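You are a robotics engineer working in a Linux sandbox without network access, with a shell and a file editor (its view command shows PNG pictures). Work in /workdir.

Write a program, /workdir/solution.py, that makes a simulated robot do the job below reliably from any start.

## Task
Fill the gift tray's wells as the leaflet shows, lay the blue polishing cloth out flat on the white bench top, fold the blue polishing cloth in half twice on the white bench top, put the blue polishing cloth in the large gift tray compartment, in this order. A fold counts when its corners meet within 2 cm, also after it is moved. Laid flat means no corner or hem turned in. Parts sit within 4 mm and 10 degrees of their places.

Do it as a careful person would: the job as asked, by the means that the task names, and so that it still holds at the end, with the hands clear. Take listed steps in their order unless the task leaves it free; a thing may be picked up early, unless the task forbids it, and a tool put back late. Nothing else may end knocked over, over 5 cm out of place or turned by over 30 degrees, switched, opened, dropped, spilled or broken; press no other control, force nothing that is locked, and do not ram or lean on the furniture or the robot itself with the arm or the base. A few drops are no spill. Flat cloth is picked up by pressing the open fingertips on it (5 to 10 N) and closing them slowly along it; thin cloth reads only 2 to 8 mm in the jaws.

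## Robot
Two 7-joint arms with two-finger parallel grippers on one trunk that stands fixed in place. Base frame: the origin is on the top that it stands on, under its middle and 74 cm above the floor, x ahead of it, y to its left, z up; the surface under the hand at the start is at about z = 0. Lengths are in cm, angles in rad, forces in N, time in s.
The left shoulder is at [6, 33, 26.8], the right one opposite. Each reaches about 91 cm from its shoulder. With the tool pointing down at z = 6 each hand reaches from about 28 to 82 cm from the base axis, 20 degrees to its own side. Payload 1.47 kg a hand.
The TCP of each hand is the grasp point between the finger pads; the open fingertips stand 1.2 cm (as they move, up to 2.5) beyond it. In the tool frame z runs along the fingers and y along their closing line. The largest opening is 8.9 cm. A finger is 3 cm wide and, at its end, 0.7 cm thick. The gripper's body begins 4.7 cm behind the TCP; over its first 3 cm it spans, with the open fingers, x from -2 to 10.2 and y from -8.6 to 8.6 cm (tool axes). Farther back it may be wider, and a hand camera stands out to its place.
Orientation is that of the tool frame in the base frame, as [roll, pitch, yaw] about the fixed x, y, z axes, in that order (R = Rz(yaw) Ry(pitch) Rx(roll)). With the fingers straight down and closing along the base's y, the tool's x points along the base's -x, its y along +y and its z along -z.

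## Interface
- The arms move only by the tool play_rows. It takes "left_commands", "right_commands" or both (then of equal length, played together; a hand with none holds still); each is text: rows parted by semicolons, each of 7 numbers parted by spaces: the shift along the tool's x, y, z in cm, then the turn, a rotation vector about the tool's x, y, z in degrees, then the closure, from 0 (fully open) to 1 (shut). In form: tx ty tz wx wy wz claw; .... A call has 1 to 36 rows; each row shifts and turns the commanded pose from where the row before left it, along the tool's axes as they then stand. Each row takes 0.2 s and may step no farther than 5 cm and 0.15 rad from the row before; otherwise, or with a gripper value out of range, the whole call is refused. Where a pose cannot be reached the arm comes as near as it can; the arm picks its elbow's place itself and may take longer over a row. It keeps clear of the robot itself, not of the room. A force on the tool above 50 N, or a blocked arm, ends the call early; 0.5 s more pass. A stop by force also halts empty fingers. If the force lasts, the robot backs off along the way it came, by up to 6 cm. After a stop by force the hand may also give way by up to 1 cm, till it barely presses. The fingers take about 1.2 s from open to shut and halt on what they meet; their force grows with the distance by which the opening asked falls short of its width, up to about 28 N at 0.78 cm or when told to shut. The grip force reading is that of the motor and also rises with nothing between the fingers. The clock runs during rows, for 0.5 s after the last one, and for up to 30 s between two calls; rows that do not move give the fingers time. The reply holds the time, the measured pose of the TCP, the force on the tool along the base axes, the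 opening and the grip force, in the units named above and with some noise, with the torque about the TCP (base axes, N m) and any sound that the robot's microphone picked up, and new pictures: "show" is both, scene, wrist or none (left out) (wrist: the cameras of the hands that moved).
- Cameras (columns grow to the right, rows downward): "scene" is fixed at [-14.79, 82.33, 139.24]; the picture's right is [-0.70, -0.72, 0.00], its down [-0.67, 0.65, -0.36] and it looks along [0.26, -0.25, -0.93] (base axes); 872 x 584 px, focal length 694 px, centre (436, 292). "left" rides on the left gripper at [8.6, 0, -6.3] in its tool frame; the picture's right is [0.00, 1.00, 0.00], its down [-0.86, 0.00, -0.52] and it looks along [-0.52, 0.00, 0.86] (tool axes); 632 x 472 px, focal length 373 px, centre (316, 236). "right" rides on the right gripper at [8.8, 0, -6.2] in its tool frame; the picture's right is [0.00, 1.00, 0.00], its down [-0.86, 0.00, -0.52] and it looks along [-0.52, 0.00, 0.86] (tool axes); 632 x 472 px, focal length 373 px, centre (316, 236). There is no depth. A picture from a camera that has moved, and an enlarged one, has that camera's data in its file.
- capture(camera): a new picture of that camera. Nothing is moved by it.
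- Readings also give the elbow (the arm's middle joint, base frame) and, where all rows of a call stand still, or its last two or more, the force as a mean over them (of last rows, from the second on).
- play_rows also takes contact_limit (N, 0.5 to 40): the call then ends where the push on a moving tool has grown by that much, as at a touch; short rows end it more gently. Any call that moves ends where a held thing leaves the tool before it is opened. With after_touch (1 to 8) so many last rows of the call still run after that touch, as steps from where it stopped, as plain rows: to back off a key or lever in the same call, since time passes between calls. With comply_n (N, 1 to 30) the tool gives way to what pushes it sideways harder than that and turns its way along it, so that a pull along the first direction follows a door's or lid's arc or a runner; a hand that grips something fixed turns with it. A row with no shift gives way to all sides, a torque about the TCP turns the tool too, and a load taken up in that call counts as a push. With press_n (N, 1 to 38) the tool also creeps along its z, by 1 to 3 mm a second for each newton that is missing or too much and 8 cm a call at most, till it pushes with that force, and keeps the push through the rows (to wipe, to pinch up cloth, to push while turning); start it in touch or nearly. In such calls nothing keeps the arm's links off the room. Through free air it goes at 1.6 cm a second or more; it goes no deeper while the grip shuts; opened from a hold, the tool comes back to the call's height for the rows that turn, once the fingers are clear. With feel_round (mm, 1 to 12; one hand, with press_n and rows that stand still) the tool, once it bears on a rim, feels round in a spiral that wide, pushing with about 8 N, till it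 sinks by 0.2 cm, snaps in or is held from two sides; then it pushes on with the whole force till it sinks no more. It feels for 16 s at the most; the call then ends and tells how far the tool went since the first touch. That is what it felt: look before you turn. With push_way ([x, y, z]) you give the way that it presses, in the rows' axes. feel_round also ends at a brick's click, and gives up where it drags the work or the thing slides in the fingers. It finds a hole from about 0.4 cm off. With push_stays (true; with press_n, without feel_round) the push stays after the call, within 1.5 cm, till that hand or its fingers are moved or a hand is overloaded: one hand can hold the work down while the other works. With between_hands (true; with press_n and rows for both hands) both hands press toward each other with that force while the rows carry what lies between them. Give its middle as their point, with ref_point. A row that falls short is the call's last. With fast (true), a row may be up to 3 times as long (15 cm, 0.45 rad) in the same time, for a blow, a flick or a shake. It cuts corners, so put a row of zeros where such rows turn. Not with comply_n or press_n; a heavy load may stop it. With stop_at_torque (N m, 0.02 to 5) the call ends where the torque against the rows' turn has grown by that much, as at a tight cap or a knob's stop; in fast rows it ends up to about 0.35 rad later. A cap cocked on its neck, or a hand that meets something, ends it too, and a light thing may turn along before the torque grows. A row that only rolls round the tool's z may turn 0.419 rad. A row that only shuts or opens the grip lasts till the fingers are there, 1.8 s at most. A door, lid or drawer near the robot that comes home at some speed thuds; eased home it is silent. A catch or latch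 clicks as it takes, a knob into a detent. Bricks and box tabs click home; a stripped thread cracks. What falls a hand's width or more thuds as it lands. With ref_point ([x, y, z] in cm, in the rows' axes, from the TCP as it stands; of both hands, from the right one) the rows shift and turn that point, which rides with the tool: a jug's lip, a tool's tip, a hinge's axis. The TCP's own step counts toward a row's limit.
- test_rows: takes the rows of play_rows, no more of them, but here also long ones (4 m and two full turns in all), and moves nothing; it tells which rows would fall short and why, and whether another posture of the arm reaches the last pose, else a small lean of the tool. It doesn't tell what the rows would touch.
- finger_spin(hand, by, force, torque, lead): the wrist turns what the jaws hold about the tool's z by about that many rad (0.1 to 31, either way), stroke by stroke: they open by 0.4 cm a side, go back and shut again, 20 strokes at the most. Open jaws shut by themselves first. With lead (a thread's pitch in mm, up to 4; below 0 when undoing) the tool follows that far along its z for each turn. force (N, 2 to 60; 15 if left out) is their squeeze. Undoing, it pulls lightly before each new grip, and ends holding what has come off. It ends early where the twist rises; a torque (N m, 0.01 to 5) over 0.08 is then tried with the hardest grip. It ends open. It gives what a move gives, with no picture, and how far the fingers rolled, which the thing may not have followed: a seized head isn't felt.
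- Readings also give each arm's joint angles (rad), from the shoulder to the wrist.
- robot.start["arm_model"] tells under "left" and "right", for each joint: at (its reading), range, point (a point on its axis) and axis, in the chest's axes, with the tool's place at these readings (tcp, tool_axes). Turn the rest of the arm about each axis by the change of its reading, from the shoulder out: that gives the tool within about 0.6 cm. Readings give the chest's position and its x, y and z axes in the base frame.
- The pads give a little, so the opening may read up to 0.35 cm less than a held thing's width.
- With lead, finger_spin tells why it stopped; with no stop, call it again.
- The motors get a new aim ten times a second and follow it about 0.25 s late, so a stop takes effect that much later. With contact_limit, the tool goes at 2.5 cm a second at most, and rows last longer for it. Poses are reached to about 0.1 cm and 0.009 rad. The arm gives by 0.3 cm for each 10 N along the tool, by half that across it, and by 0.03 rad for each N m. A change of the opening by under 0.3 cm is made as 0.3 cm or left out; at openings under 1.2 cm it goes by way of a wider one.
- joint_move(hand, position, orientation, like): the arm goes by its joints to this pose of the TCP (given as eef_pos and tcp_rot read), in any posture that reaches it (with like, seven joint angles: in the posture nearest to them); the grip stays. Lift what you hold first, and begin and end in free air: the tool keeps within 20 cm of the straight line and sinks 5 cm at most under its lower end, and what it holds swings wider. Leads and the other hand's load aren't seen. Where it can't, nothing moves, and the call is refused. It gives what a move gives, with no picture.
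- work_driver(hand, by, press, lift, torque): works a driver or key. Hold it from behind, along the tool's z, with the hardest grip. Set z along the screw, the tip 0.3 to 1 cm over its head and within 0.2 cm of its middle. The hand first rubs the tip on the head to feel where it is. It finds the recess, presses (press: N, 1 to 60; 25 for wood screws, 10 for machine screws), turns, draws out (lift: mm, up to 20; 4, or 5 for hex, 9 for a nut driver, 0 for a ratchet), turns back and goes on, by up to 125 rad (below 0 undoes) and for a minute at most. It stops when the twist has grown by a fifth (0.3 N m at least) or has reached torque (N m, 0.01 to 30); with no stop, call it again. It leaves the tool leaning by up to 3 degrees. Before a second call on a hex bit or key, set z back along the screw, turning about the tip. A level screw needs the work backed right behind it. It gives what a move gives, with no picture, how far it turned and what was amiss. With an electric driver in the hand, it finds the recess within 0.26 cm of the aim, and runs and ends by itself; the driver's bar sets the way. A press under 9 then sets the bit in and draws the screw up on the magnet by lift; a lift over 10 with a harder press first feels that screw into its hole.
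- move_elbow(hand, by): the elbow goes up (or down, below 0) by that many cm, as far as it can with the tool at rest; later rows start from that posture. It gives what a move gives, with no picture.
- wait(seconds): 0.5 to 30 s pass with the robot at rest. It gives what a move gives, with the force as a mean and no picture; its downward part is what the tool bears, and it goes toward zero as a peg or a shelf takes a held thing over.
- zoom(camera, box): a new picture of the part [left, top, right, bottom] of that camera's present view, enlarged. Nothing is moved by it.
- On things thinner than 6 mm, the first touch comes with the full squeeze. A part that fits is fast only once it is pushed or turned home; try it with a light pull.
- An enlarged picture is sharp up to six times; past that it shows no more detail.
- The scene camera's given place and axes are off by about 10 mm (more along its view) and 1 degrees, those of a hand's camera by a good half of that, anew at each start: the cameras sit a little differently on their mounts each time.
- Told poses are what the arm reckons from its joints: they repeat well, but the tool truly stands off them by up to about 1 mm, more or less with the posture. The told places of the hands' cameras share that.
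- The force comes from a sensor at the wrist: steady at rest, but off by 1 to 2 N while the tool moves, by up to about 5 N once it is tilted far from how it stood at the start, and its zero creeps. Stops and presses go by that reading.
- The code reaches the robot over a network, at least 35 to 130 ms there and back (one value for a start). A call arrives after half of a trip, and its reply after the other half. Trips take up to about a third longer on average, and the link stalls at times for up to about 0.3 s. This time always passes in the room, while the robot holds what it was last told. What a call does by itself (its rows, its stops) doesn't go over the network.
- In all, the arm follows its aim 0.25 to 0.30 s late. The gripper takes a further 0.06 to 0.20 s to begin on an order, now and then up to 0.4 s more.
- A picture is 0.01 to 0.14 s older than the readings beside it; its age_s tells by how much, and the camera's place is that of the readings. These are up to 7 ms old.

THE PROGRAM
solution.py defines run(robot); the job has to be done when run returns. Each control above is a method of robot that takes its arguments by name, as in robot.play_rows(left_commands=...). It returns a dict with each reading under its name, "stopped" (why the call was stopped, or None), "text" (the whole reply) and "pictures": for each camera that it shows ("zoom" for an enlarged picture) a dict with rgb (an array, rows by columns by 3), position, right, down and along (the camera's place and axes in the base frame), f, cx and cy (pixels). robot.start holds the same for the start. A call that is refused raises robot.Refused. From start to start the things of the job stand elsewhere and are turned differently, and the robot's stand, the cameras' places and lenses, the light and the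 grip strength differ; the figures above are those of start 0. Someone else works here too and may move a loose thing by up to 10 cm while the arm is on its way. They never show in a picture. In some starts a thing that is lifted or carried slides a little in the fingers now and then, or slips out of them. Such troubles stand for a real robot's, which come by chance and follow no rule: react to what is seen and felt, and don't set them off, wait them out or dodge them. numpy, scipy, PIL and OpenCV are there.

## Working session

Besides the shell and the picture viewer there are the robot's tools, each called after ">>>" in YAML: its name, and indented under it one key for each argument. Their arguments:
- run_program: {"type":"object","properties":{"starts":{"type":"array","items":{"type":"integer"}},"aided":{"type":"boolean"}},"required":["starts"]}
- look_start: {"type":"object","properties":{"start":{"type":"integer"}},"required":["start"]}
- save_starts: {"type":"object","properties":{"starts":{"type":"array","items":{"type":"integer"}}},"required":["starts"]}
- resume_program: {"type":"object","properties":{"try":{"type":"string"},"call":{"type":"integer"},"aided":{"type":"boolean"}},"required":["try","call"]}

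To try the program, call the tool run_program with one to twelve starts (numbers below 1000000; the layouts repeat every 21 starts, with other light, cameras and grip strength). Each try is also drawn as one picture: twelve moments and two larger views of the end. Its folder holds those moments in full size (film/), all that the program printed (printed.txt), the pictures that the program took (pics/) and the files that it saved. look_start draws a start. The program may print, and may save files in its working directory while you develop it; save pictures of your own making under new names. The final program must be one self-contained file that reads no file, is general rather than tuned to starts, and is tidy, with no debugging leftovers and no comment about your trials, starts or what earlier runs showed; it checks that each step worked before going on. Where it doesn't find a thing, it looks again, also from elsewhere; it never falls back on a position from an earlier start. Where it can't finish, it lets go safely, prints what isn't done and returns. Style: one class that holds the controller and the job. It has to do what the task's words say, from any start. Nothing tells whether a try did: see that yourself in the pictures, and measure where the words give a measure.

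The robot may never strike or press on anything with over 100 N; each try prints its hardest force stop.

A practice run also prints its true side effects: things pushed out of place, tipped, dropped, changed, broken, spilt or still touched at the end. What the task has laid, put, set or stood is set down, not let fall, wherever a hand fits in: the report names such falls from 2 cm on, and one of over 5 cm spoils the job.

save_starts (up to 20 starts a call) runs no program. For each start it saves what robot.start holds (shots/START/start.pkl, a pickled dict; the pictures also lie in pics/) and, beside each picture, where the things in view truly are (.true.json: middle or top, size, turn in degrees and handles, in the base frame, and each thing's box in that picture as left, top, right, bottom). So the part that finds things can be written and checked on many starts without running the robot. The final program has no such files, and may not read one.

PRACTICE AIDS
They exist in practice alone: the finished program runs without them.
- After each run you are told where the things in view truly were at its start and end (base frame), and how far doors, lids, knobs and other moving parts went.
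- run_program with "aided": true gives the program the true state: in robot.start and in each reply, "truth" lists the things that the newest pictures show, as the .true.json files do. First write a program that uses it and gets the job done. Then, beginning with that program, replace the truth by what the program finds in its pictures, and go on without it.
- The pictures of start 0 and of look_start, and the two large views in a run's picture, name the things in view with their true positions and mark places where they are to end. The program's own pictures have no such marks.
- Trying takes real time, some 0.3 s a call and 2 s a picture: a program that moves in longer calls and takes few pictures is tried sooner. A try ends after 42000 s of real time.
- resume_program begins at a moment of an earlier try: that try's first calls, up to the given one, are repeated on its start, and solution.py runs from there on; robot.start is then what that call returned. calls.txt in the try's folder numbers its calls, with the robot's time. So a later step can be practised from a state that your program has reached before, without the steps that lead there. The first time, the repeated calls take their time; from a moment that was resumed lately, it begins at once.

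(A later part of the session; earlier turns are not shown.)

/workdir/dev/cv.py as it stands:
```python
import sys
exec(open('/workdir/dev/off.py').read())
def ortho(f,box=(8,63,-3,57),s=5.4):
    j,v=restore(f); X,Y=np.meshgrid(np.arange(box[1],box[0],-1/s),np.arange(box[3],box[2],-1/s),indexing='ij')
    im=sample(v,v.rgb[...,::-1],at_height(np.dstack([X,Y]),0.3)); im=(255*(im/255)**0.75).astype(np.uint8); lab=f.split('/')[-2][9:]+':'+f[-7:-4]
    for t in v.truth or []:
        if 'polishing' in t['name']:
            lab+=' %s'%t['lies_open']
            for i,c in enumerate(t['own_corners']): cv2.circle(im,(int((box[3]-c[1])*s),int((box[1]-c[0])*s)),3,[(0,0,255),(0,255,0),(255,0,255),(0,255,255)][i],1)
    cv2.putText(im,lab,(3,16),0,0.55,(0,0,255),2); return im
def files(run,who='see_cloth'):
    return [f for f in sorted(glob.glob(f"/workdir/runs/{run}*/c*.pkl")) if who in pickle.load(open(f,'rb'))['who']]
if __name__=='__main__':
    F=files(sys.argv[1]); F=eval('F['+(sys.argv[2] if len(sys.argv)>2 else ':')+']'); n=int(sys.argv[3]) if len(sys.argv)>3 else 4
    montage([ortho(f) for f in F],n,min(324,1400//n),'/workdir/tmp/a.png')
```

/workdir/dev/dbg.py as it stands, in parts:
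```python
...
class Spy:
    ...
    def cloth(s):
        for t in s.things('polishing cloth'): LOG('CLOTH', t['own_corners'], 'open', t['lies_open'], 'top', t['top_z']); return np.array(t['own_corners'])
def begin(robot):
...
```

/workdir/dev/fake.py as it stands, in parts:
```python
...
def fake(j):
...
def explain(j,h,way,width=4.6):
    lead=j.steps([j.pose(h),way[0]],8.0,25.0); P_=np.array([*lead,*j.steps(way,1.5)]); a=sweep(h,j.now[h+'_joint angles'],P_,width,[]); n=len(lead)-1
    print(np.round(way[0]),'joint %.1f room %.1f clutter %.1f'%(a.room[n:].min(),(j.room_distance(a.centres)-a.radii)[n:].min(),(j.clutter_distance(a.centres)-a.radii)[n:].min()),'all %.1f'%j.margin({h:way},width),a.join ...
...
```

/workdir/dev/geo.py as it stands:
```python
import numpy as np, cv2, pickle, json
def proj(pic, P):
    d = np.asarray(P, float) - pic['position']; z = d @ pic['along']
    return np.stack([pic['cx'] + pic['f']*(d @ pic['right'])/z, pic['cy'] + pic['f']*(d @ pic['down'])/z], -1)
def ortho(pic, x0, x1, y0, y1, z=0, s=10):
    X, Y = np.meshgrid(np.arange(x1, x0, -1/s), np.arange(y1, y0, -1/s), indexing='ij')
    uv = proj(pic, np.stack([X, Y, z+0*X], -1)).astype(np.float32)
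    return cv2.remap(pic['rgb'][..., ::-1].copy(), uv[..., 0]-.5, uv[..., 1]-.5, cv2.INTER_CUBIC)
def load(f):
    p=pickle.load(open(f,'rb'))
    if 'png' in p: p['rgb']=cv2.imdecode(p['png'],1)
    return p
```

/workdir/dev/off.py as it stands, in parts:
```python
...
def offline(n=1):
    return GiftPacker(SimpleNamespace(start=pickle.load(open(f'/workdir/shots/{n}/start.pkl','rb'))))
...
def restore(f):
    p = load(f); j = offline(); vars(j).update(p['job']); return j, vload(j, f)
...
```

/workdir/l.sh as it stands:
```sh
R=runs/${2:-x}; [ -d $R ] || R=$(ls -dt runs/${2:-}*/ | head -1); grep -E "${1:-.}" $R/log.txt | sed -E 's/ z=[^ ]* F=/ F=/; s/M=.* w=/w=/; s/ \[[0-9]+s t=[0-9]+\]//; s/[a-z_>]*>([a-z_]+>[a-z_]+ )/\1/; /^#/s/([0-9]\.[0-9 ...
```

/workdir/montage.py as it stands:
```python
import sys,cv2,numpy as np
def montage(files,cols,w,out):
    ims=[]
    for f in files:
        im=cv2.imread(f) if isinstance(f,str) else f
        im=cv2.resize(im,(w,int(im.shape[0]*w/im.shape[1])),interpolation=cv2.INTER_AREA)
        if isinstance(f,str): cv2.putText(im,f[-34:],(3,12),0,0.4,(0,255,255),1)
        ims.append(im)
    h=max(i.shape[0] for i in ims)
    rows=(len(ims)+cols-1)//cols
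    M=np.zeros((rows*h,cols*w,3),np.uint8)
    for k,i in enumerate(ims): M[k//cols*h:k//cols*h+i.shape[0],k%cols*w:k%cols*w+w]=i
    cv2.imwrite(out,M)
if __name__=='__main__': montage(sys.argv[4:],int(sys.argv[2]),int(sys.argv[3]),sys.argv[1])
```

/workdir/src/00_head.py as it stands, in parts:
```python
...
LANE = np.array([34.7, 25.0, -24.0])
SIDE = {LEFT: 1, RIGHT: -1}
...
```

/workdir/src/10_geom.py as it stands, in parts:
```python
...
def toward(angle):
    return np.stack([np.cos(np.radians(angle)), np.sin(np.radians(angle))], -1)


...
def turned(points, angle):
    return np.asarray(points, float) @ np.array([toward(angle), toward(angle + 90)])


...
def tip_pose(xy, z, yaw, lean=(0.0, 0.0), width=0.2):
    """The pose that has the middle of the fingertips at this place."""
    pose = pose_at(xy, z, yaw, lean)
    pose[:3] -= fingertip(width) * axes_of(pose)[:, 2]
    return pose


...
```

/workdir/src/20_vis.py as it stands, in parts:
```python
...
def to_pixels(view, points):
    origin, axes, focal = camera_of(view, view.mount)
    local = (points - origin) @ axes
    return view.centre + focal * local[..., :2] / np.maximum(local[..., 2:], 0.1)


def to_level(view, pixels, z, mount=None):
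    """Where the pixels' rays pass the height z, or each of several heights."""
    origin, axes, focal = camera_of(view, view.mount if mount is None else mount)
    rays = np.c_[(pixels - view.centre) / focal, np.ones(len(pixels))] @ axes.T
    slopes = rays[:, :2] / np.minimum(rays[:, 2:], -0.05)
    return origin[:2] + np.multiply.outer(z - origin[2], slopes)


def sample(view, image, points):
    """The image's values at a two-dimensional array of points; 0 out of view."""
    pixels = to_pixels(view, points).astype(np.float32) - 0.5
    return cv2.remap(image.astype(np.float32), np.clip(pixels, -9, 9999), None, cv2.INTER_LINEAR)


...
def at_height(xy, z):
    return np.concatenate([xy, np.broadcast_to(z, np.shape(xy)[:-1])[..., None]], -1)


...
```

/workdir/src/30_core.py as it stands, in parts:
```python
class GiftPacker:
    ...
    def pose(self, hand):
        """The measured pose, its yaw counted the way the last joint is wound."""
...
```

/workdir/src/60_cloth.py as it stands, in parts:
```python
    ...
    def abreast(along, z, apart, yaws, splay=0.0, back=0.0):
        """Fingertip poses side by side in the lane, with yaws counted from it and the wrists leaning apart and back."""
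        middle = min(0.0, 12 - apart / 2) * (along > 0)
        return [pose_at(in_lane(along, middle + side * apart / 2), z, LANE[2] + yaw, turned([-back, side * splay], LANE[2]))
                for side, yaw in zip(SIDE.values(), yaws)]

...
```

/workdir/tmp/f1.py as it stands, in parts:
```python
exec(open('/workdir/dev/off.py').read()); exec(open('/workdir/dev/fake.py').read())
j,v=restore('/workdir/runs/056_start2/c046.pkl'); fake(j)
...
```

>>> run_program:
  starts: [0,1,2,3,4,5]
  aided: true

```text
start 0: the program ran to its end; ended at 488 s after 279 calls; force stops 0; side effects: none; picture: runs/061_start0/film.png
truly, at the start (base frame, cm): gift tray middle [23.1, 80.3, 1.1], turned -88.0 degrees; napkin ring middle [45.9, 43.6, 1.4], turned -110.0 degrees; thimble middle [36.8, 26.2, 1.4], turned -66.0 degrees; napkin ring middle [30.1, 62.7, 1.4], turned -126.0 degrees; pill pot middle [29.4, 32.3, 1.6], turned -116.0 degrees; polish phial middle [34.5, 46.4, 2.6], turned -54.0 degrees; brooch mount middle [10.3, 95.4, 1.3], turned -62.0 degrees; blue polishing cloth middle [19.5, 44.7, 1.6], its own corners [[13.7, 49.4, 0.1], [9.6, 43.4, 1.0], [29.2, 41.0, 0.1], [22.7, 53.4, 0.1]], 26% lying open; white bench top top [29.6, 19.2, 0.0], turned -90.0 degrees; large gift tray compartment top [16.8, 80.1, 0.4], turned -88.0 degrees; yellow t-shirt middle [19.9, -7.1, 3.2], its own corners (two of the hem, then the upper outer ends) [[12.0, -7.5, 0.1], [19.2, -6.7, 0.1], [24.8, -16.9, 0.1], [14.4, 0.6, 0.1]], the middle of its top edge [28.3, -9.3, 0.5], 20% lying open
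truly, at the end (base frame, cm): gift tray middle [23.2, 80.2, 1.1], turned -88.0 degrees; napkin ring middle [30.0, 74.0, 1.9], turned -124.0 degrees; thimble middle [29.8, 80.4, 1.9], turned -66.0 degrees; napkin ring middle [29.5, 86.9, 1.9], turned -147.0 degrees; pill pot middle [35.6, 87.1, 2.1], turned -116.0 degrees; polish phial middle [35.9, 80.7, 3.1], turned -53.0 degrees; brooch mount middle [36.0, 74.2, 1.8], turned -88.0 degrees; blue polishing cloth middle [35.8, 26.5, 0.1], its own corners [[41.7, 6.5, 0.1], [17.1, 20.9, 1.4], [29.4, 45.2, 0.1], [52.4, 31.8, 1.7]], 98% lying open; white bench top top [29.6, 19.2, 0.0], turned -90.0 degrees; large gift tray compartment top [16.9, 80.0, 0.4], turned -88.0 degrees; yellow t-shirt middle [19.9, -7.1, 3.2], its own corners (two of the hem, then the upper outer ends) [[12.0, -7.5, 0.1], [19.2, -6.7, 0.1], [24.8, -16.9, 0.1], [14.4, 0.6, 0.1]], the middle of its top edge [28.3, -9.3, 0.5], 20% lying open

start 1: the program ran to its end; ended at 467 s after 264 calls; force stops 0; side effects: none; picture: runs/061_start1/film.png
truly, at the start (base frame, cm): gift tray middle [14.2, 76.0, 1.1], turned -89.0 degrees; napkin ring middle [31.1, 48.4, 1.4], turned -72.0 degrees; thimble middle [28.2, 27.5, 1.4], turned -91.0 degrees; napkin ring middle [27.9, 58.0, 1.4], turned -84.0 degrees; pill pot middle [35.2, 41.5, 1.6], turned -100.0 degrees; polish phial middle [37.7, 49.7, 2.6], turned -80.0 degrees; brooch mount middle [17.9, 93.6, 1.3], turned -98.0 degrees; blue polishing cloth middle [19.5, 44.7, 1.6], its own corners [[13.6, 49.4, 0.1], [9.6, 43.4, 1.0], [29.2, 41.0, 0.1], [22.7, 53.4, 0.1]], 26% lying open; white bench top top [29.6, 19.2, 0.0], turned -90.0 degrees; large gift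 tray compartment top [8.0, 75.9, 0.4], turned -89.0 degrees; yellow t-shirt middle [19.9, -7.1, 3.2], its own corners (two of the hem, then the upper outer ends) [[12.0, -7.5, 0.1], [19.2, -6.7, 0.1], [24.8, -16.9, 0.1], [14.4, 0.6, 0.1]], the middle of its top edge [28.3, -9.3, 0.5], 20% lying open
truly, at the end (base frame, cm): gift tray middle [14.3, 76.0, 1.1], turned -89.0 degrees; blue polishing cloth middle [36.4, 25.7, 0.1], its own corners [[42.3, 5.4, 0.1], [17.6, 20.7, 1.1], [30.7, 44.9, 0.1], [52.6, 30.4, 1.4]], 98% lying open; white bench top top [29.6, 19.2, 0.0], turned -90.0 degrees; yellow t-shirt middle [19.9, -7.1, 3.2], its own corners (two of the hem, then the upper outer ends) [[12.0, -7.5, 0.1], [19.2, -6.7, 0.1], [24.8, -16.9, 0.1], [14.4, 0.6, 0.1]], the middle of its top edge [28.3, -9.3, 0.5], 20% lying open

start 2: the program ran to its end; ended at 437 s after 250 calls; force stops 0; side effects: none; picture: runs/061_start2/film.png
truly, at the start (base frame, cm): gift tray middle [16.7, 78.7, 1.1], turned -90.0 degrees; napkin ring middle [36.5, 51.2, 1.4], turned -115.0 degrees; thimble middle [41.9, 33.0, 1.4], turned -81.0 degrees; napkin ring middle [31.8, 61.0, 1.4], turned -109.0 degrees; pill pot middle [33.7, 41.7, 1.6], turned -77.0 degrees; polish phial middle [24.8, 63.9, 2.6], turned -66.0 degrees; brooch mount middle [17.0, 93.6, 1.3], turned -89.0 degrees; blue polishing cloth middle [19.5, 44.7, 1.6], its own corners [[13.6, 49.4, 0.1], [9.6, 43.4, 1.0], [29.2, 41.0, 0.1], [22.7, 53.4, 0.1]], 26% lying open; white bench top top [29.6, 19.2, 0.0], turned -90.0 degrees; large gift tray compartment top [10.5, 78.7, 0.4], turned -90.0 degrees; yellow t-shirt middle [19.9, -7.1, 3.2], its own corners (two of the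 hem, then the upper outer ends) [[12.0, -7.5, 0.1], [19.2, -6.7, 0.1], [24.8, -16.9, 0.1], [14.4, 0.6, 0.1]], the middle of its top edge [28.3, -9.3, 0.5], 20% lying open
truly, at the end (base frame, cm): gift tray middle [16.7, 78.6, 1.1], turned -90.0 degrees; napkin ring middle [23.4, 72.2, 1.9], turned -130.0 degrees; thimble middle [23.4, 78.7, 1.9], turned -96.0 degrees; napkin ring middle [23.4, 85.1, 1.9], turned -123.0 degrees; pill pot middle [29.5, 85.1, 2.1], turned -138.0 degrees; polish phial middle [29.5, 78.6, 3.1], turned -66.0 degrees; brooch mount middle [29.5, 72.2, 1.8], turned -90.0 degrees; blue polishing cloth middle [35.4, 25.5, 0.1], its own corners [[42.0, 7.7, 0.3], [19.2, 20.0, 0.1], [28.6, 44.7, 0.3], [53.2, 31.4, 1.2]], 96% lying open; white bench top top [29.6, 19.2, 0.0], turned -90.0 degrees; large gift tray compartment top [10.5, 78.7, 0.4], turned -90.0 degrees; yellow t-shirt middle [19.9, -7.1, 3.2], its own corners (two of the hem, then the upper outer ends) [[12.0, -7.5, 0.1], [19.2, -6.7, 0.1], [24.8, -16.9, 0.1], [14.4, 0.6, 0.1]], the middle of its top edge [28.3, -9.3, 0.5], 20% lying open

start 3: the program ran to its end; ended at 439 s after 243 calls; force stops 0; side effects: none; picture: runs/061_start3/film.png
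truly, at the start (base frame, cm): gift tray middle [24.7, 80.4, 1.1], turned -92.0 degrees; napkin ring middle [38.3, 51.7, 1.4], turned -97.0 degrees; thimble middle [38.3, 28.3, 1.4], turned -91.0 degrees; napkin ring middle [34.8, 64.2, 1.4], turned -72.0 degrees; pill pot middle [27.7, 32.5, 1.6], turned -110.0 degrees; polish phial middle [28.1, 52.6, 2.6], turned -91.0 degrees; brooch mount middle [4.1, 95.1, 1.3], turned -110.0 degrees; blue polishing cloth middle [19.5, 44.7, 1.6], its own corners [[13.6, 49.4, 0.1], [9.6, 43.4, 1.0], [29.2, 41.0, 0.1], [22.7, 53.4, 0.1]], 26% lying open; white bench top top [29.6, 19.2, 0.0], turned -90.0 degrees; large gift tray compartment top [18.5, 80.6, 0.4], turned -92.0 degrees; yellow t-shirt middle [19.9, -7.1, 3.2], its own corners (two of the hem, then the upper outer ends) [[12.0, -7.5, 0.1], [19.2, -6.7, 0.1], [24.8, -16.9, 0.1], [14.4, 0.6, 0.1]], the middle of its top edge [28.3, -9.3, 0.5], 20% lying open
truly, at the end (base frame, cm): gift tray middle [24.7, 80.4, 1.1], turned -92.0 degrees; napkin ring middle [31.5, 86.5, 1.9], turned -126.0 degrees; thimble middle [31.3, 80.1, 1.9], turned -106.0 degrees; napkin ring middle [31.1, 73.7, 1.9], turned -87.0 degrees; pill pot middle [37.6, 86.4, 2.1], turned -111.0 degrees; polish phial middle [37.4, 80.0, 3.1], turned -90.0 degrees; brooch mount middle [37.2, 73.6, 1.8], turned -92.0 degrees; blue polishing cloth middle [35.9, 24.7, 0.1], its own corners [[43.1, 7.8, 1.7], [17.7, 17.7, 0.6], [28.2, 43.3, 0.1], [52.6, 31.4, 1.3]], 97% lying open; white bench top top [29.6, 19.2, 0.0], turned -90.0 degrees; large gift tray compartment top [18.5, 80.6, 0.4], turned -92.0 degrees; yellow t-shirt middle [19.9, -7.1, 3.2], its own corners (two of the hem, then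 the upper outer ends) [[12.0, -7.5, 0.1], [19.2, -6.7, 0.1], [24.8, -16.9, 0.1], [14.4, 0.6, 0.1]], the middle of its top edge [28.3, -9.3, 0.5], 20% lying open

start 4: the program ran to its end; ended at 554 s after 302 calls; force stops 0; side effects: none; picture: runs/061_start4/film.png
truly, at the start (base frame, cm): gift tray middle [17.0, 79.8, 1.1], turned -86.0 degrees; napkin ring middle [31.5, 54.1, 1.4], turned -62.0 degrees; thimble middle [26.7, 22.9, 1.4], turned -83.0 degrees; napkin ring middle [27.5, 64.3, 1.4], turned -63.0 degrees; pill pot middle [44.6, 34.2, 1.6], turned -109.0 degrees; polish phial middle [37.8, 55.9, 2.6], turned -105.0 degrees; brooch mount middle [9.8, 95.5, 1.3], turned -82.0 degrees; blue polishing cloth middle [19.5, 44.7, 1.6], its own corners [[13.7, 49.4, 0.1], [9.6, 43.4, 1.0], [29.2, 41.0, 0.1], [22.7, 53.4, 0.1]], 26% lying open; white bench top top [29.6, 19.2, 0.0], turned -90.0 degrees; large gift tray compartment top [10.7, 79.3, 0.4], turned -86.0 degrees; yellow t-shirt middle [19.9, -7.1, 3.2], its own corners (two of the hem, then the upper outer ends) [[12.0, -7.5, 0.1], [19.2, -6.7, 0.1], [24.8, -16.9, 0.1], [14.4, 0.6, 0.1]], the middle of its top edge [28.3, -9.3, 0.5], 20% lying open
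truly, at the end (base frame, cm): gift tray middle [17.0, 79.7, 1.1], turned -86.0 degrees; blue polishing cloth middle [20.7, 32.4, 0.8], its own corners [[15.0, 16.8, 0.1], [18.6, 28.8, 0.1], [23.0, 48.6, 1.2], [18.7, 33.7, 0.1]], 35% lying open; white bench top top [29.6, 19.2, 0.0], turned -90.0 degrees; yellow t-shirt middle [19.9, -7.1, 3.2], its own corners (two of the hem, then the upper outer ends) [[12.0, -7.5, 0.1], [19.2, -6.7, 0.1], [24.8, -16.9, 0.1], [14.4, 0.6, 0.1]], the middle of its top edge [28.3, -9.3, 0.5], 20% lying open

start 5: the program ran to its end; ended at 430 s after 240 calls; force stops 0; side effects: none; picture: runs/061_start5/film.png
truly, at the start (base frame, cm): gift tray middle [13.6, 73.7, 1.1], turned -96.0 degrees; napkin ring middle [33.0, 42.6, 1.4], turned -74.0 degrees; thimble middle [39.7, 36.6, 1.4], turned -113.0 degrees; napkin ring middle [36.8, 64.6, 1.4], turned -93.0 degrees; pill pot middle [42.6, 31.7, 1.6], turned -91.0 degrees; polish phial middle [36.3, 50.4, 2.6], turned -119.0 degrees; brooch mount middle [20.8, 93.0, 1.3], turned -80.0 degrees; blue polishing cloth middle [19.5, 44.7, 1.6], its own corners [[13.7, 49.4, 0.1], [9.6, 43.4, 1.0], [29.2, 41.0, 0.1], [22.7, 53.4, 0.1]], 26% lying open; white bench top top [29.6, 19.2, 0.0], turned -90.0 degrees; large gift tray compartment top [7.4, 74.4, 0.4], turned -96.0 degrees; yellow t-shirt middle [19.9, -7.1, 3.2], its own corners (two of the hem, then the upper outer ends) [[12.0, -7.5, 0.1], [19.2, -6.7, 0.1], [24.8, -16.9, 0.1], [14.4, 0.6, 0.1]], the middle of its top edge [28.3, -9.3, 0.5], 20% lying open
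truly, at the end (base frame, cm): gift tray middle [13.7, 73.6, 1.1], turned -96.0 degrees; napkin ring middle [21.0, 79.2, 1.9], turned -72.0 degrees; thimble middle [20.2, 72.8, 1.9], turned -128.0 degrees; napkin ring middle [19.5, 66.5, 1.9], turned -93.0 degrees; pill pot middle [27.1, 78.6, 2.1], turned 134.0 degrees; polish phial middle [26.4, 72.3, 3.1], turned -119.0 degrees; brooch mount middle [25.6, 65.8, 1.8], turned -96.0 degrees; blue polishing cloth middle [37.3, 24.1, 0.2], its own corners [[41.7, 5.1, 1.3], [18.7, 18.4, 0.3], [30.9, 43.1, 0.1], [52.6, 28.8, 1.6]], 94% lying open; white bench top top [29.6, 19.2, 0.0], turned -90.0 degrees; large gift tray compartment top [7.5, 74.3, 0.4], turned -96.0 degrees; yellow t-shirt middle [19.9, -7.1, 3.2], its own corners (two of the hem, then the upper outer ends) [[12.0, -7.5, 0.1], [19.2, -6.7, 0.1], [24.8, -16.9, 0.1], [14.4, 0.6, 0.1]], the middle of its top edge [28.3, -9.3, 0.5], 20% lying open
```

```bash
cd /workdir && cat > dev/cw.py <<'E'
import sys
exec(open('/workdir/dev/cv.py').read().split("if __name__")[0])
rows=[]; sl=sys.argv[2] if len(sys.argv)>2 else ':6'; w=int(sys.argv[3]) if len(sys.argv)>3 else 230
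for d in sorted(glob.glob(f'/workdir/runs/{sys.argv[1]}'),key=lambda d:int(d.split('start')[-1])):
    F=eval("files(d.split('/')[-1]+'/')["+sl+"]") if 0 else eval("[f for f in sorted(glob.glob(d+'/c*.pkl')) if 'see_cloth' in pickle.load(open(f,'rb'))['who']]["+sl+"]")
    rows.append([cv2.resize(ortho(f),(w,w*11//12),interpolation=cv2.INTER_AREA) for f in F])
n=max(map(len,rows)); blank=np.zeros((w*11//12,w,3),np.uint8)
cv2.imwrite('/workdir/tmp/a.png',np.vstack([np.hstack(r+[blank]*(n-len(r))) for r in rows]))
E
python3 dev/cw.py '061_*'; for i in 0 1 2 3 4 5; do echo == $i; sed -n '/FILLED/,$p' runs/061_start$i/log.txt | grep -E 'FRAME|= (hang|bite F)|!!' | cut -c1-150; done
```

```text
== 0
FRAME area 0.28 mid [19.56 45.29] h -12 sides [22.76 25.4   5.64 15.28] skew 9.8 stray 4.9 ang [164, 86, 67, 61]
   = hang 28.75 
   = hang 25.64 
FRAME area 0.62 mid [37.38 17.29] h -2 sides [28.87  9.83 29.87 26.37] skew 3.8 stray 2.4 ang [90, 63, 99, 78]
   = hang 25.28 
FRAME area 1.02 mid [34.71 24.87] h -21 sides [29.13 28.39 29.15 28.39] skew 0.2 stray 1.7 ang [110, 103, 86, 178]
   = hang 24.11 
FRAME area 1.04 mid [35.69 26.69] h -28 sides [29.44 29.39 28.96 28.28] skew 0.5 stray 1.7 ang [130, 97, 97, 102]
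== 1
FRAME area 0.27 mid [19.66 44.97] h -11 sides [23.24 25.73  5.32 15.17] skew 9.8 stray 5.4 ang [154, 82, 66, 68]
   = hang 28.74 
   = hang 25.48 
FRAME area 0.85 mid [35.92 23.72] h -26 sides [26.7  20.82 28.85 29.96] skew 0.1 stray 3.0 ang [102, 82, 118, 97]
   = hang 25.79 
FRAME area 1.03 mid [36.87 23.92] h -21 sides [29.33 28.57 28.55 29.15] skew 1.3 stray 1.8 ang [111, 103, 94, 110]
   = hang 24.00 
FRAME area 1.04 mid [36.45 25.8 ] h -29 sides [29.52 28.89 28.91 28.82] skew 1.6 stray 2.1 ang [144, 92, 99, 127]
== 2
FRAME area 0.27 mid [19.67 44.93] h -12 sides [22.52 25.33  5.75 14.95] skew 9.9 stray 5.2 ang [149, 86, 69, 73]
   = hang 28.80 
   = hang 25.70 
FRAME area 0.78 mid [35.6  23.22] h -22 sides [25.62 16.48 30.43 30.54] skew 0.8 stray 2.3 ang [110, 105, 102, 99]
   = hang 25.27 
FRAME area 1.02 mid [36.59 24.76] h -21 sides [29.21 27.95 28.38 29.29] skew 1.2 stray 1.3 ang [108, 122, 97, 133]
   = hang 24.39 
FRAME area 1.00 mid [35.37 25.78] h -26 sides [28.23 28.16 29.14 28.83] skew 1.2 stray 1.7 ang [140, 124, 136, 105]
== 3
FRAME area 0.28 mid [19.42 44.88] h -11 sides [23.37 26.03  5.6  15.32] skew 10.0 stray 5.7 ang [128, 86, 64, 75]
   = hang 28.84 
   = hang 25.56 
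FRAME area 0.61 mid [37.85 18.31] h -9 sides [28.18 12.86 29.62 21.91] skew 2.4 stray 0.7 ang [98, 98, 94, 90]
   = hang 25.37 
FRAME area 1.04 mid [35.05 22.24] h -25 sides [29.24 29.23 28.72 28.67] skew 0.4 stray 1.3 ang [112, 102, 92, 126]
   = hang 24.09 
FRAME area 1.03 mid [35.82 25.  ] h -23 sides [28.51 28.85 29.38 28.82] skew 0.6 stray 1.1 ang [125, 111, 101, 110]
== 4
FRAME area 0.27 mid [19.74 44.93] h -13 sides [22.31 25.52  5.79 15.05] skew 9.9 stray 5.1 ang [163, 86, 70, 75]
   = bite False 
   = hang 28.66 
    !! SUPPRESSED no room to move the cloth ['run', 'open_out', 'steer']
FRAME area 0.35 mid [20.37 31.91] h -33 sides [33.16  9.82 26.75 10.63] skew 2.9 stray 3.6 ang [118, 46, 120, 86]
   = bite False 
   = bite False 
   = hang 28.77 
    !! SUPPRESSED no room to move the cloth ['run', 'open_out', 'steer']
FRAME area 0.35 mid [20.77 31.13] h -68 sides [27.82  9.08 32.47 13.58] skew 13.0 stray 4.8 ang [81, 107, 113, 58]
   = hang 28.79 
    !! SUPPRESSED no room to move the cloth ['run', 'open_out', 'steer']
FRAME area 0.35 mid [20.16 32.53] h -40 sides [37.61  9.16 31.13  8.88] skew 4.9 stray 3.4 ang [137, 83, 123, 115]
== 5
FRAME area 0.27 mid [19.69 44.83] h -12 sides [22.59 25.39  5.6  15.12] skew 9.8 stray 5.1 ang [156, 82, 66, 63]
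   = hang 28.81 
   = hang 19.57 
FRAME area 0.57 mid [36.95 22.77] h -27 sides [22.42 15.61 23.33 27.8 ] skew 7.8 stray 2.9 ang [122, 55, 176, 90]
   = hang 16.37 
FRAME area 0.88 mid [34.96 20.  ] h -21 sides [23.1  26.65 28.49 30.14] skew 4.8 stray 2.4 ang [131, 157, 109, 133]
   = hang 25.72 
FRAME area 0.99 mid [37.22 24.37] h -28 sides [29.18 27.59 28.32 28.76] skew 1.9 stray 2.5 ang [124, 90, 92, 119]
```

View /workdir/tmp/a.png

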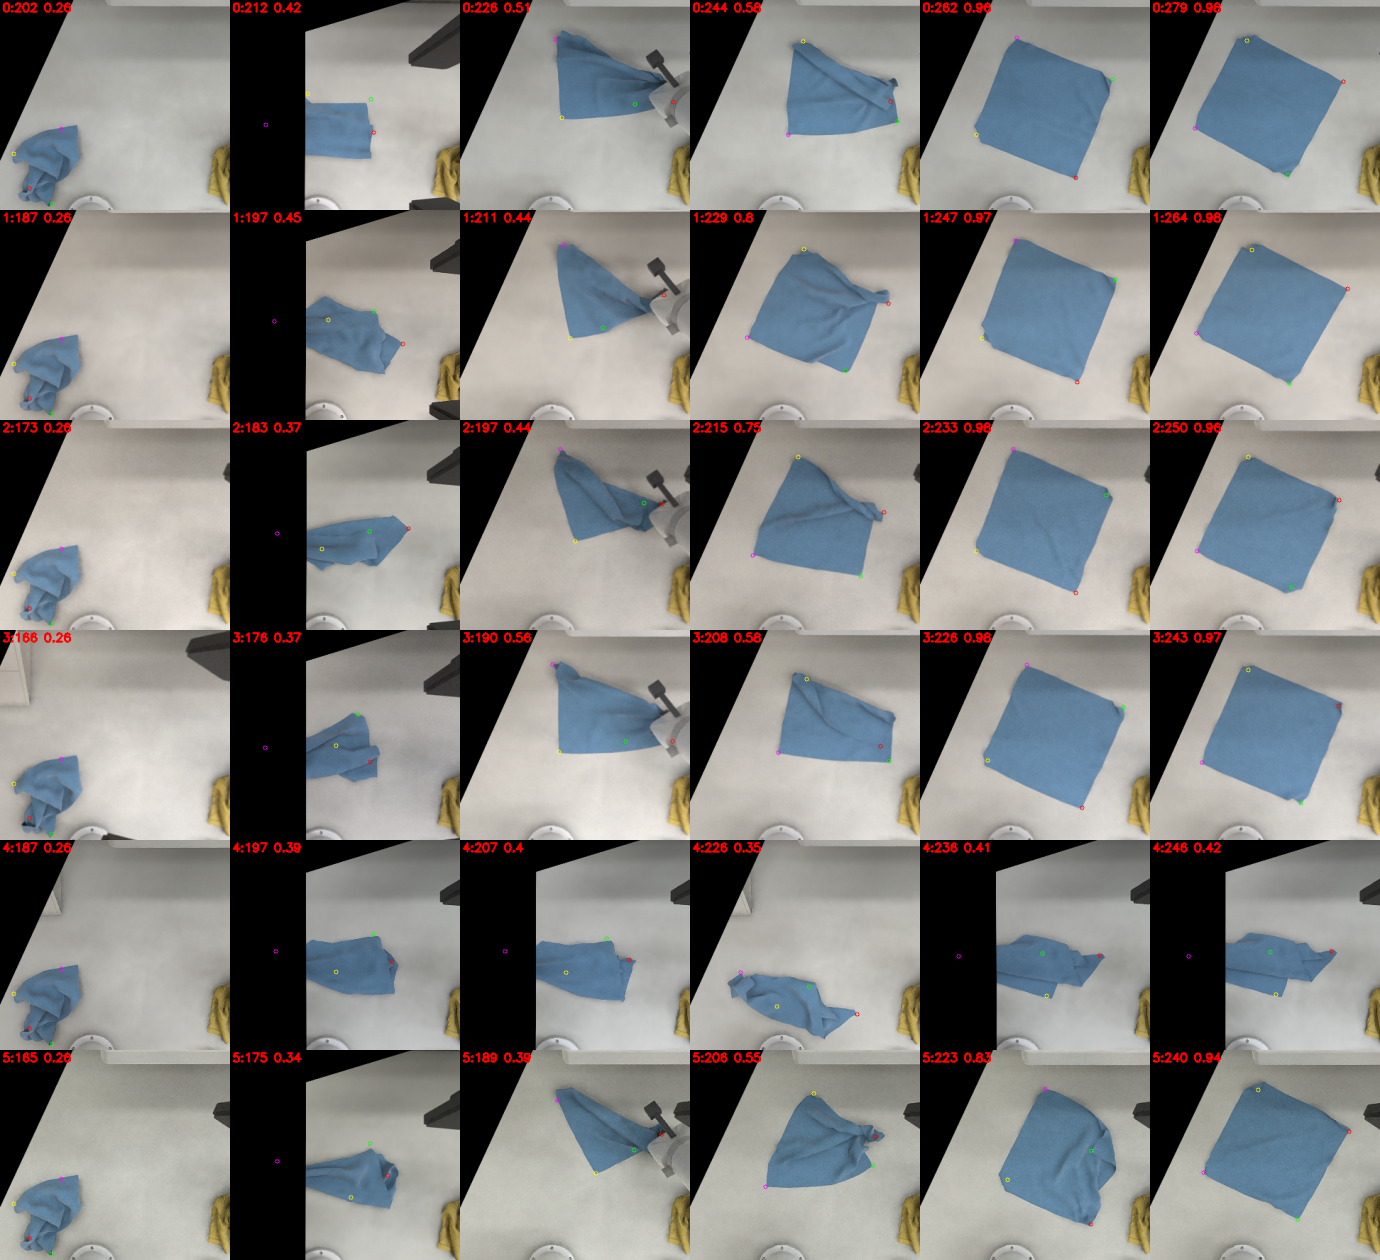

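```bash
cd /workdir && cat > dev/cc.py <<'E'
import sys
exec(open('/workdir/dev/off.py').read())
rows=[]; sl=sys.argv[2]; w=int(sys.argv[3]) if len(sys.argv)>3 else 160; who=sys.argv[4] if len(sys.argv)>4 else 'see_cloth'
for d in sorted(glob.glob(f'/workdir/runs/{sys.argv[1]}'),key=lambda d:int(d.split('start')[-1])):
    F=eval("[f for f in sorted(glob.glob(d+'/c*.pkl')) if who in pickle.load(open(f,'rb'))['who']]["+sl+"]"); row=[]
    for f in F:
        j,v=restore(f); C=np.array([t for t in v.truth if 'polishing' in t['name']][0]['own_corners'])
        order=[np.argmax(C[:,:2]@toward(LANE[2]+a)) for a in (45,-45,-135,135)]
        for i in order:
            c=C[i]; m=np.linspace(4,-4,w); X,Y=np.meshgrid(c[0]+m,c[1]+m,indexing='ij')
            im=sample(v,v.rgb[...,::-1],at_height(np.dstack([X,Y]),0.2)); im=(255*(im/255)**0.75).astype(np.uint8)
            q=to_level(v,to_pixels(v,c[None]),0.2)[0]; cv2.circle(im,(int(w/2-(q[1]-c[1])*w/8),int(w/2-(q[0]-c[0])*w/8)),2,(0,0,255),1)
            cv2.putText(im,'%s:%s c%d z%.1f'%(d.split('start')[-1],f[-7:-4],i,c[2]),(2,12),0,0.45,(0,0,255),1); im[:,-1]=0; im[-1]=0; row.append(im)
    rows.append(row)
n=max(map(len,rows)); blank=np.zeros((w,w,3),np.uint8)
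cv2.imwrite('/workdir/tmp/a.png',np.vstack([np.hstack(r+[blank]*(n-len(r))) for r in rows]))
E
python3 dev/cc.py '061_start[01235]' -2: 170; sh l.sh 'relay|CLOTH' 061_start0 | tail -42
```

```text
CLOTH [[13.7, 49.4, 0.1], [9.6, 43.4, 1.0], [29.2, 41.0, 0.1], [22.7, 53.4, 0.1]] open 0.26 top 6.1
CLOTH [[28.3, 19.5, 0.2], [37.0, 20.3, 0.1], [30.3, 47.6, 0.1], [38.5, 36.7, 0.1]] open 0.42 top 2.6
CLOTH [[14.4, 15.4, 22.0], [20.1, 21.6, 18.5], [25.7, 46.1, 26.6], [23.3, 39.0, 9.3]] open 0.21 top 30.5
CLOTH [[36.3, 1.3, 0.2], [35.6, 11.4, 0.3], [52.8, 32.1, 0.3], [32.1, 30.5, 0.3]] open 0.51 top 2.7
CLOTH [[9.9, 21.7, 22.4], [12.1, 18.7, 17.8], [22.7, 36.2, 4.0], [25.3, 43.6, 29.2]] open 0.23 top 30.4
CLOTH [[36.4, 4.6, 0.7], [31.3, 2.8, 0.7], [27.8, 31.4, 0.3], [52.2, 27.5, 1.0]] open 0.58 top 3.2
#247 bite>touch_down l [ 28.5 30.7 3.5 -134.5 0.1 0.1] F=[ 0. -0.3 0.2] w=4.61
#247 bite>touch_down r [ 31.6 3.9 3.4 -36.7 0.0 0.0] F=[-0.2 0.3 0.2] w=4.61
#248 bite>touch_down l [ 28.6 30.7 2.4 -134.5 0.0 0.0] F=[-0.3 -0.4 1.9] w=4.61
#248 bite>touch_down r [ 31.7 3.9 2.5 -36.7 0.0 0.0] F=[-0.1 0.6 0.1] w=4.61
#249 relay>bite l [ 30.3 29.0 2.5 -134.7 -0.2 0.0] F=[-4.7 1.4 19.2] w=0.16
#249 relay>bite r [ 33.1 5.9 2.5 -36.5 -0.2 -0.7] F=[-1.3 -1.4 8.2] w=0.26
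#251 hang>hang l [ 25.6 44.2 30.9 -113.7 12.0 27.4] F=[ 0. -0.6 0.2] w=0.16
#251 hang>hang r [ 14.4 18.8 30.5 -113.8 -11.8 -27.0] F=[-0.2 0.6 -0.7] w=0.19
#252 cap scene relay>lay_by_hem>hang
CLOTH [[13.6, 20.8, 1.4], [14.6, 19.3, 29.4], [25.1, 43.1, 29.8], [26.2, 44.2, 3.0]] open 0.07 top 30.5
#253 lay_by_hem>steer l [ 50.4 30.9 2.9 -69.1 0.0 0.0] F=[-0.4 -1.4 2.4] w=0.16
#253 lay_by_hem>steer r [ 40.2 7.8 3.2 -159.3 -0.0 -0.1] F=[-0.4 1.8 0.6] w=0.26
#254 lay_by_hem>lay_edge l [ 53.7 32.3 2.9 -69.0 0.1 0.0] F=[-0.1 -0.3 -0.1] w=1.76
#254 lay_by_hem>lay_edge r [ 41.5 4.4 2.9 -159.2 0.1 0.0] F=[-0.5 0.2 -0.3] w=1.76
CLOTH [[16.5, 16.3, 0.9], [42.1, 6.7, 0.2], [53.1, 31.8, 0.1], [27.8, 42.2, 0.1]] open 0.96 top 1.0
#265 bite>touch_down l [ 28.1 41.1 3.5 -156.9 0.1 0.1 ] F=[-0.2 -0.1 0.6] w=4.61
#265 bite>touch_down r [ 17.2 16.8 3.6 -64.0 0.0 -0.0] F=[-0.7 0.4 -0.5] w=4.64
#266 bite>touch_down l [ 28.2 41.2 2.4 -156.6 -0.2 0.1 ] F=[ 0.1 -0.4 1.4] w=4.61
#266 bite>touch_down r [ 17.2 16.9 2.4 -64.0 0.0 -0.0] F=[-0.8 0.3 0.6] w=4.64
#267 relay>bite l [ 29.1 39.2 2.6 -156.6 -0.3 0.0] F=[0.5 0.6 3.5] w=0.29
#267 relay>bite r [ 19.1 18.1 2.6 -63.6 -0.2 -0.4] F=[-2.9 -1.7 10.6] w=0.19
#269 hang>hang l [ 25.6 44.1 30.8 -114.0 12.3 27.4] F=[-0.3 -1.6 0.1] w=0.29
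#269 hang>hang r [ 14.6 18.8 30.5 -114.1 -12.1 -27.0] F=[-0.1 1.5 -0.6] w=0.19
#270 cap scene relay>lay_by_hem>hang
CLOTH [[14.7, 18.9, 29.9], [16.3, 22.0, 1.5], [27.9, 46.5, 3.5], [25.1, 43.1, 28.7]] open 0.06 top 31.7
#271 lay_by_hem>steer l [ 50.6 31.1 3.1 -68.6 -0.0 -0.1] F=[-0.2 -0.9 0.2] w=0.29
#271 lay_by_hem>steer r [ 40.7 9.0 3.0 -158.9 0.0 -0.0] F=[-0.8 1. 0.8] w=0.19
#272 lay_by_hem>lay_edge l [ 53.8 32.4 2.9 -68.7 -0.0 -0.0] F=[ 0. -0.1 0.5] w=1.82
#272 lay_by_hem>lay_edge r [ 41.9 5.7 2.9 -158.8 0.0 0.1] F=[-0.9 0.6 -0.1] w=1.79
CLOTH [[41.7, 6.5, 0.1], [17.1, 20.9, 1.4], [29.4, 45.2, 0.1], [52.4, 31.8, 1.7]] open 0.98 top 1.7
```

View /workdir/tmp/a.png

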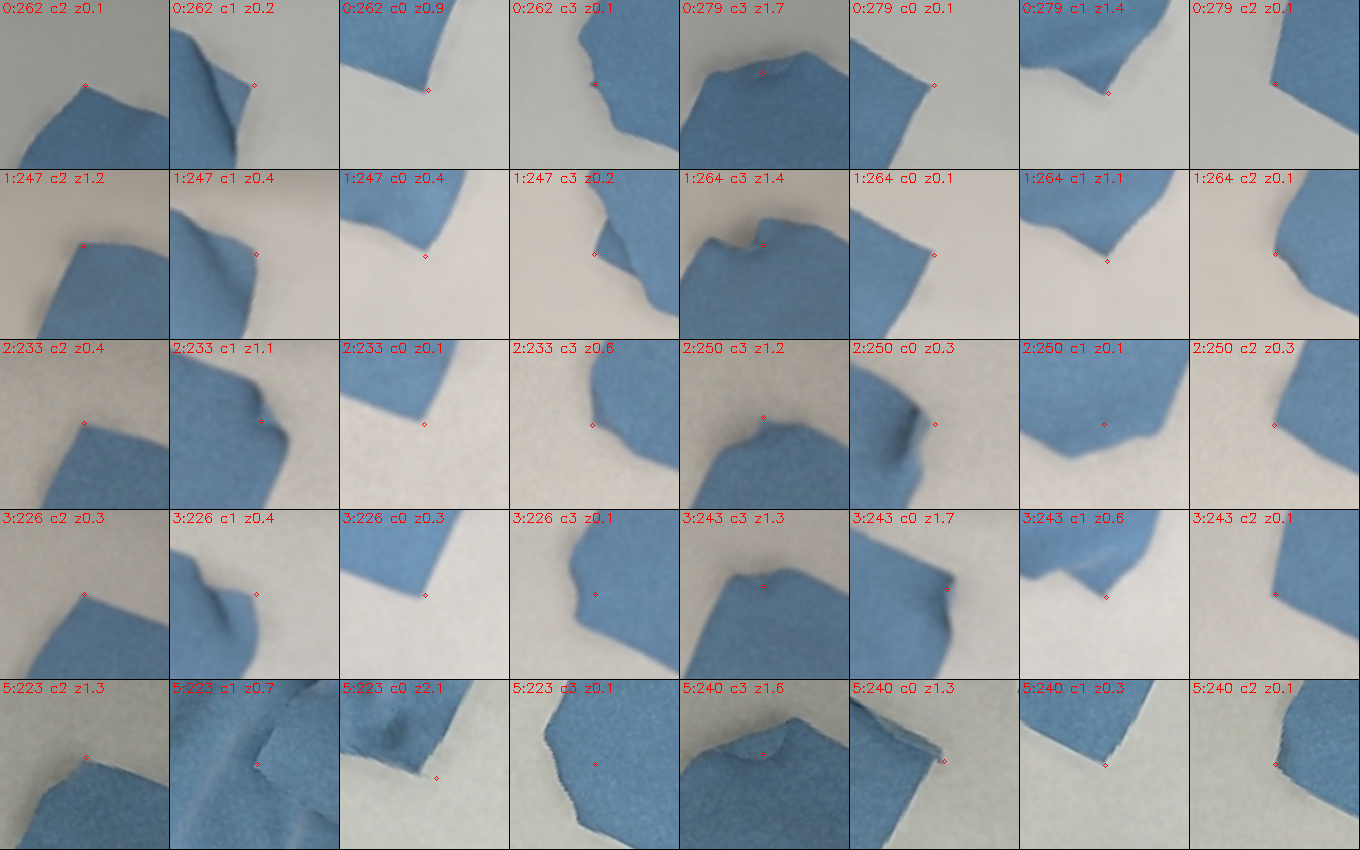

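```bash
cd /workdir && cat > tmp/g3.py <<'E'
exec(open('/workdir/dev/off.py').read()); exec(open('/workdir/dev/fake.py').read())
seen={}
for d in sorted(glob.glob('/workdir/runs/0[4-6]*')):
    F=sorted(glob.glob(d+'/c*.pkl')); n=int(d.split('start')[-1])
    if F:
        p=pickle.load(open(F[-1],'rb'))
        if p.get('job') and p['job'].get('leaflet') is not None: seen[n]=(p['job']['leaflet'],p['job']['tray'])
for n in sorted(seen): print(n,*np.round(seen[n]),end=';')
print()
f=[f for f in sorted(glob.glob('/workdir/runs/061_start4/c*.pkl')) if 'hang' in pickle.load(open(f,'rb'))['who']][0]
p=load(f); j=offline(); vars(j).update(p['job']); j.now.update(p['st'])
W=[j.abreast(a,z,28.66,(-70,-120),s,b) for a,z,s,b in [(-15, 20, 25, 0), (1, 7, 10, 10), (14, 1, 0, 20)]]
for i,h in enumerate(SIDE):
    print(j.pose(h),j.now[h+'_joint angles'])
    way=[tip_pose(w[i],w[i][2],w[i][3],w[i][4:]) for w in W]
    explain(j,h,[j.pose(h)]+way[:1],0.3); explain(j,h,[j.pose(h)]+way[:2],0.3); explain(j,h,[j.pose(h)]+way,0.3)
print(len(j.clutter['laundry']),j.loose)
E
python3 tmp/g3.py
```

```text
Traceback (most recent call last):
  File "/workdir/tmp/g3.py", line 6, in <module>
    p=pickle.load(open(F[-1],'rb'))
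EOFError: Ran out of input
```

```bash
cd /workdir && find runs -name 'c*.pkl' -size 0 -delete; df -h /workdir | tail -1; python3 tmp/g3.py
```

```text
/dev/vda        252G  3.8G   78G   5% /
0 [43. 72.  5.] [23. 80.  2.];1 [43. 76. -3.] [14. 76.  1.];2 [42. 72. -1.] [17. 79. -0.];3 [43. 70.  0.] [25. 80. -2.];4 [43. 62.  4.] [17. 80.  4.];5 [40. 73.  0.] [14. 74. -6.];6 [42. 69.  3.] [14. 67. 12.];7 [43. 69. -1.] [21. 80.  1.];8 [42. 72.  4.] [14. 80. -4.];9 [43. 69.  6.] [15. 74. 15.];10 [44. 68.  0.] [25. 80.  0.];Traceback (most recent call last):
  File "/workdir/tmp/g3.py", line 8, in <module>
    for n in sorted(seen): print(n,*np.round(seen[n]),end=';')
                                    ~~~~~~~~^^^^^^^^^
    return _wrapfunc(a, 'round', decimals=decimals, out=out)
    return _wrapit(obj, method, *args, **kwds)
    conv = _array_converter(obj)
ValueError: setting an array element with a sequence. The requested array has an inhomogeneous shape after 1 dimensions. The detected shape was (2,) + inhomogeneous part.
```

```bash
cd /workdir && sed -i "s/is not None: seen/is not None and p['job']['tray'] is not None: seen/" tmp/g3.py; python3 tmp/g3.py
```

```text
0 [43. 72.  5.] [23. 80.  2.];1 [43. 76. -3.] [14. 76.  1.];2 [42. 72. -1.] [17. 79. -0.];3 [43. 70.  0.] [25. 80. -2.];4 [43. 62.  4.] [17. 80.  4.];5 [40. 73.  0.] [14. 74. -6.];6 [42. 69.  3.] [14. 67. 12.];7 [43. 69. -1.] [21. 80.  1.];8 [42. 72.  4.] [14. 80. -4.];9 [43. 69.  6.] [15. 74. 15.];10 [44. 68.  0.] [25. 80.  0.];12 [43. 72.  1.] [15. 70.  1.];13 [43. 73.  1.] [23. 80. -5.];15 [43. 72.  2.] [16. 70.  3.];19 [43. 68.  1.] [14. 78.  9.];20 [43. 74.  1.] [17. 71. -1.];
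[ 26.42  45.73  31.2  -94.    12.45  27.45] [-0.391, -0.433, -0.305, 2.197, 0.126, 1.822, 0.866]
[ 26.  46.  31. -94.  12.  27.] joint 8.2 room 13.3 clutter 24.6 all 8.2 [-0.39 -0.46 -0.27  2.47  0.1   1.5   0.86]
[ 26.  46.  31. -94.  12.  27.] joint 5.4 room 7.0 clutter 18.3 all 5.4 [-0.15 -0.2  -0.04  2.7   0.4   0.63  0.98]
[ 26.  46.  31. -94.  12.  27.] joint 5.4 room -2.8 clutter 18.3 all -2.8 [-0.02  0.24  0.15  2.51  0.82  0.09  0.81]
[  13.63   17.31   30.66 -144.03  -11.96  -27.28] [1.171, -0.246, 0.274, 2.255, -0.138, 0.63, 0.92]
[  14.   17.   31. -144.  -12.  -27.] joint 9.7 room -0.4 clutter 14.8 all -0.4 [ 1.15 -0.12  0.27  2.34 -0.17  0.5   0.93]
[  14.   17.   31. -144.  -12.  -27.] joint 9.3 room -0.4 clutter 7.2 all -0.4 [ 1.01  0.14  0.11  2.35 -0.39  0.5   0.82]
[  14.   17.   31. -144.  -12.  -27.] joint 9.3 room -0.4 clutter 7.2 all -0.4 [ 0.96  0.41 -0.04  2.15 -0.61  0.59  0.81]
82 []
```

```bash
cd /workdir && cat > tmp/g4.py <<'E'
exec(open('/workdir/dev/off.py').read())
ims=[]
for n in (3,4):
  F=[f for f in sorted(glob.glob(f'/workdir/runs/061_start{n}/c*.pkl'))]; L=pickle.load(open(F[-1],'rb'))['job']['leaflet']
  for f in F[1:3]:
    j,v=restore(f); im=v.rgb[...,::-1].copy()
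    for a,b in [((-21,0),(21,0)),((-21,0),(-21,29.7)),((21,0),(21,29.7)),((-21,29.7),(21,29.7))]:
        for l,u in np.linspace(a,b,30):
            p=np.r_[L[:2]+turned([u*0.454,l],L[2]),u*0.891]; cv2.circle(im,tuple(np.clip(to_pixels(v,p),-999,999).astype(int)),2,(0,0,255),-1)
    ims.append(im)
montage(ims,4,340,'/workdir/tmp/a.png')
E
python3 tmp/g4.py
```

```text
(no output)
```

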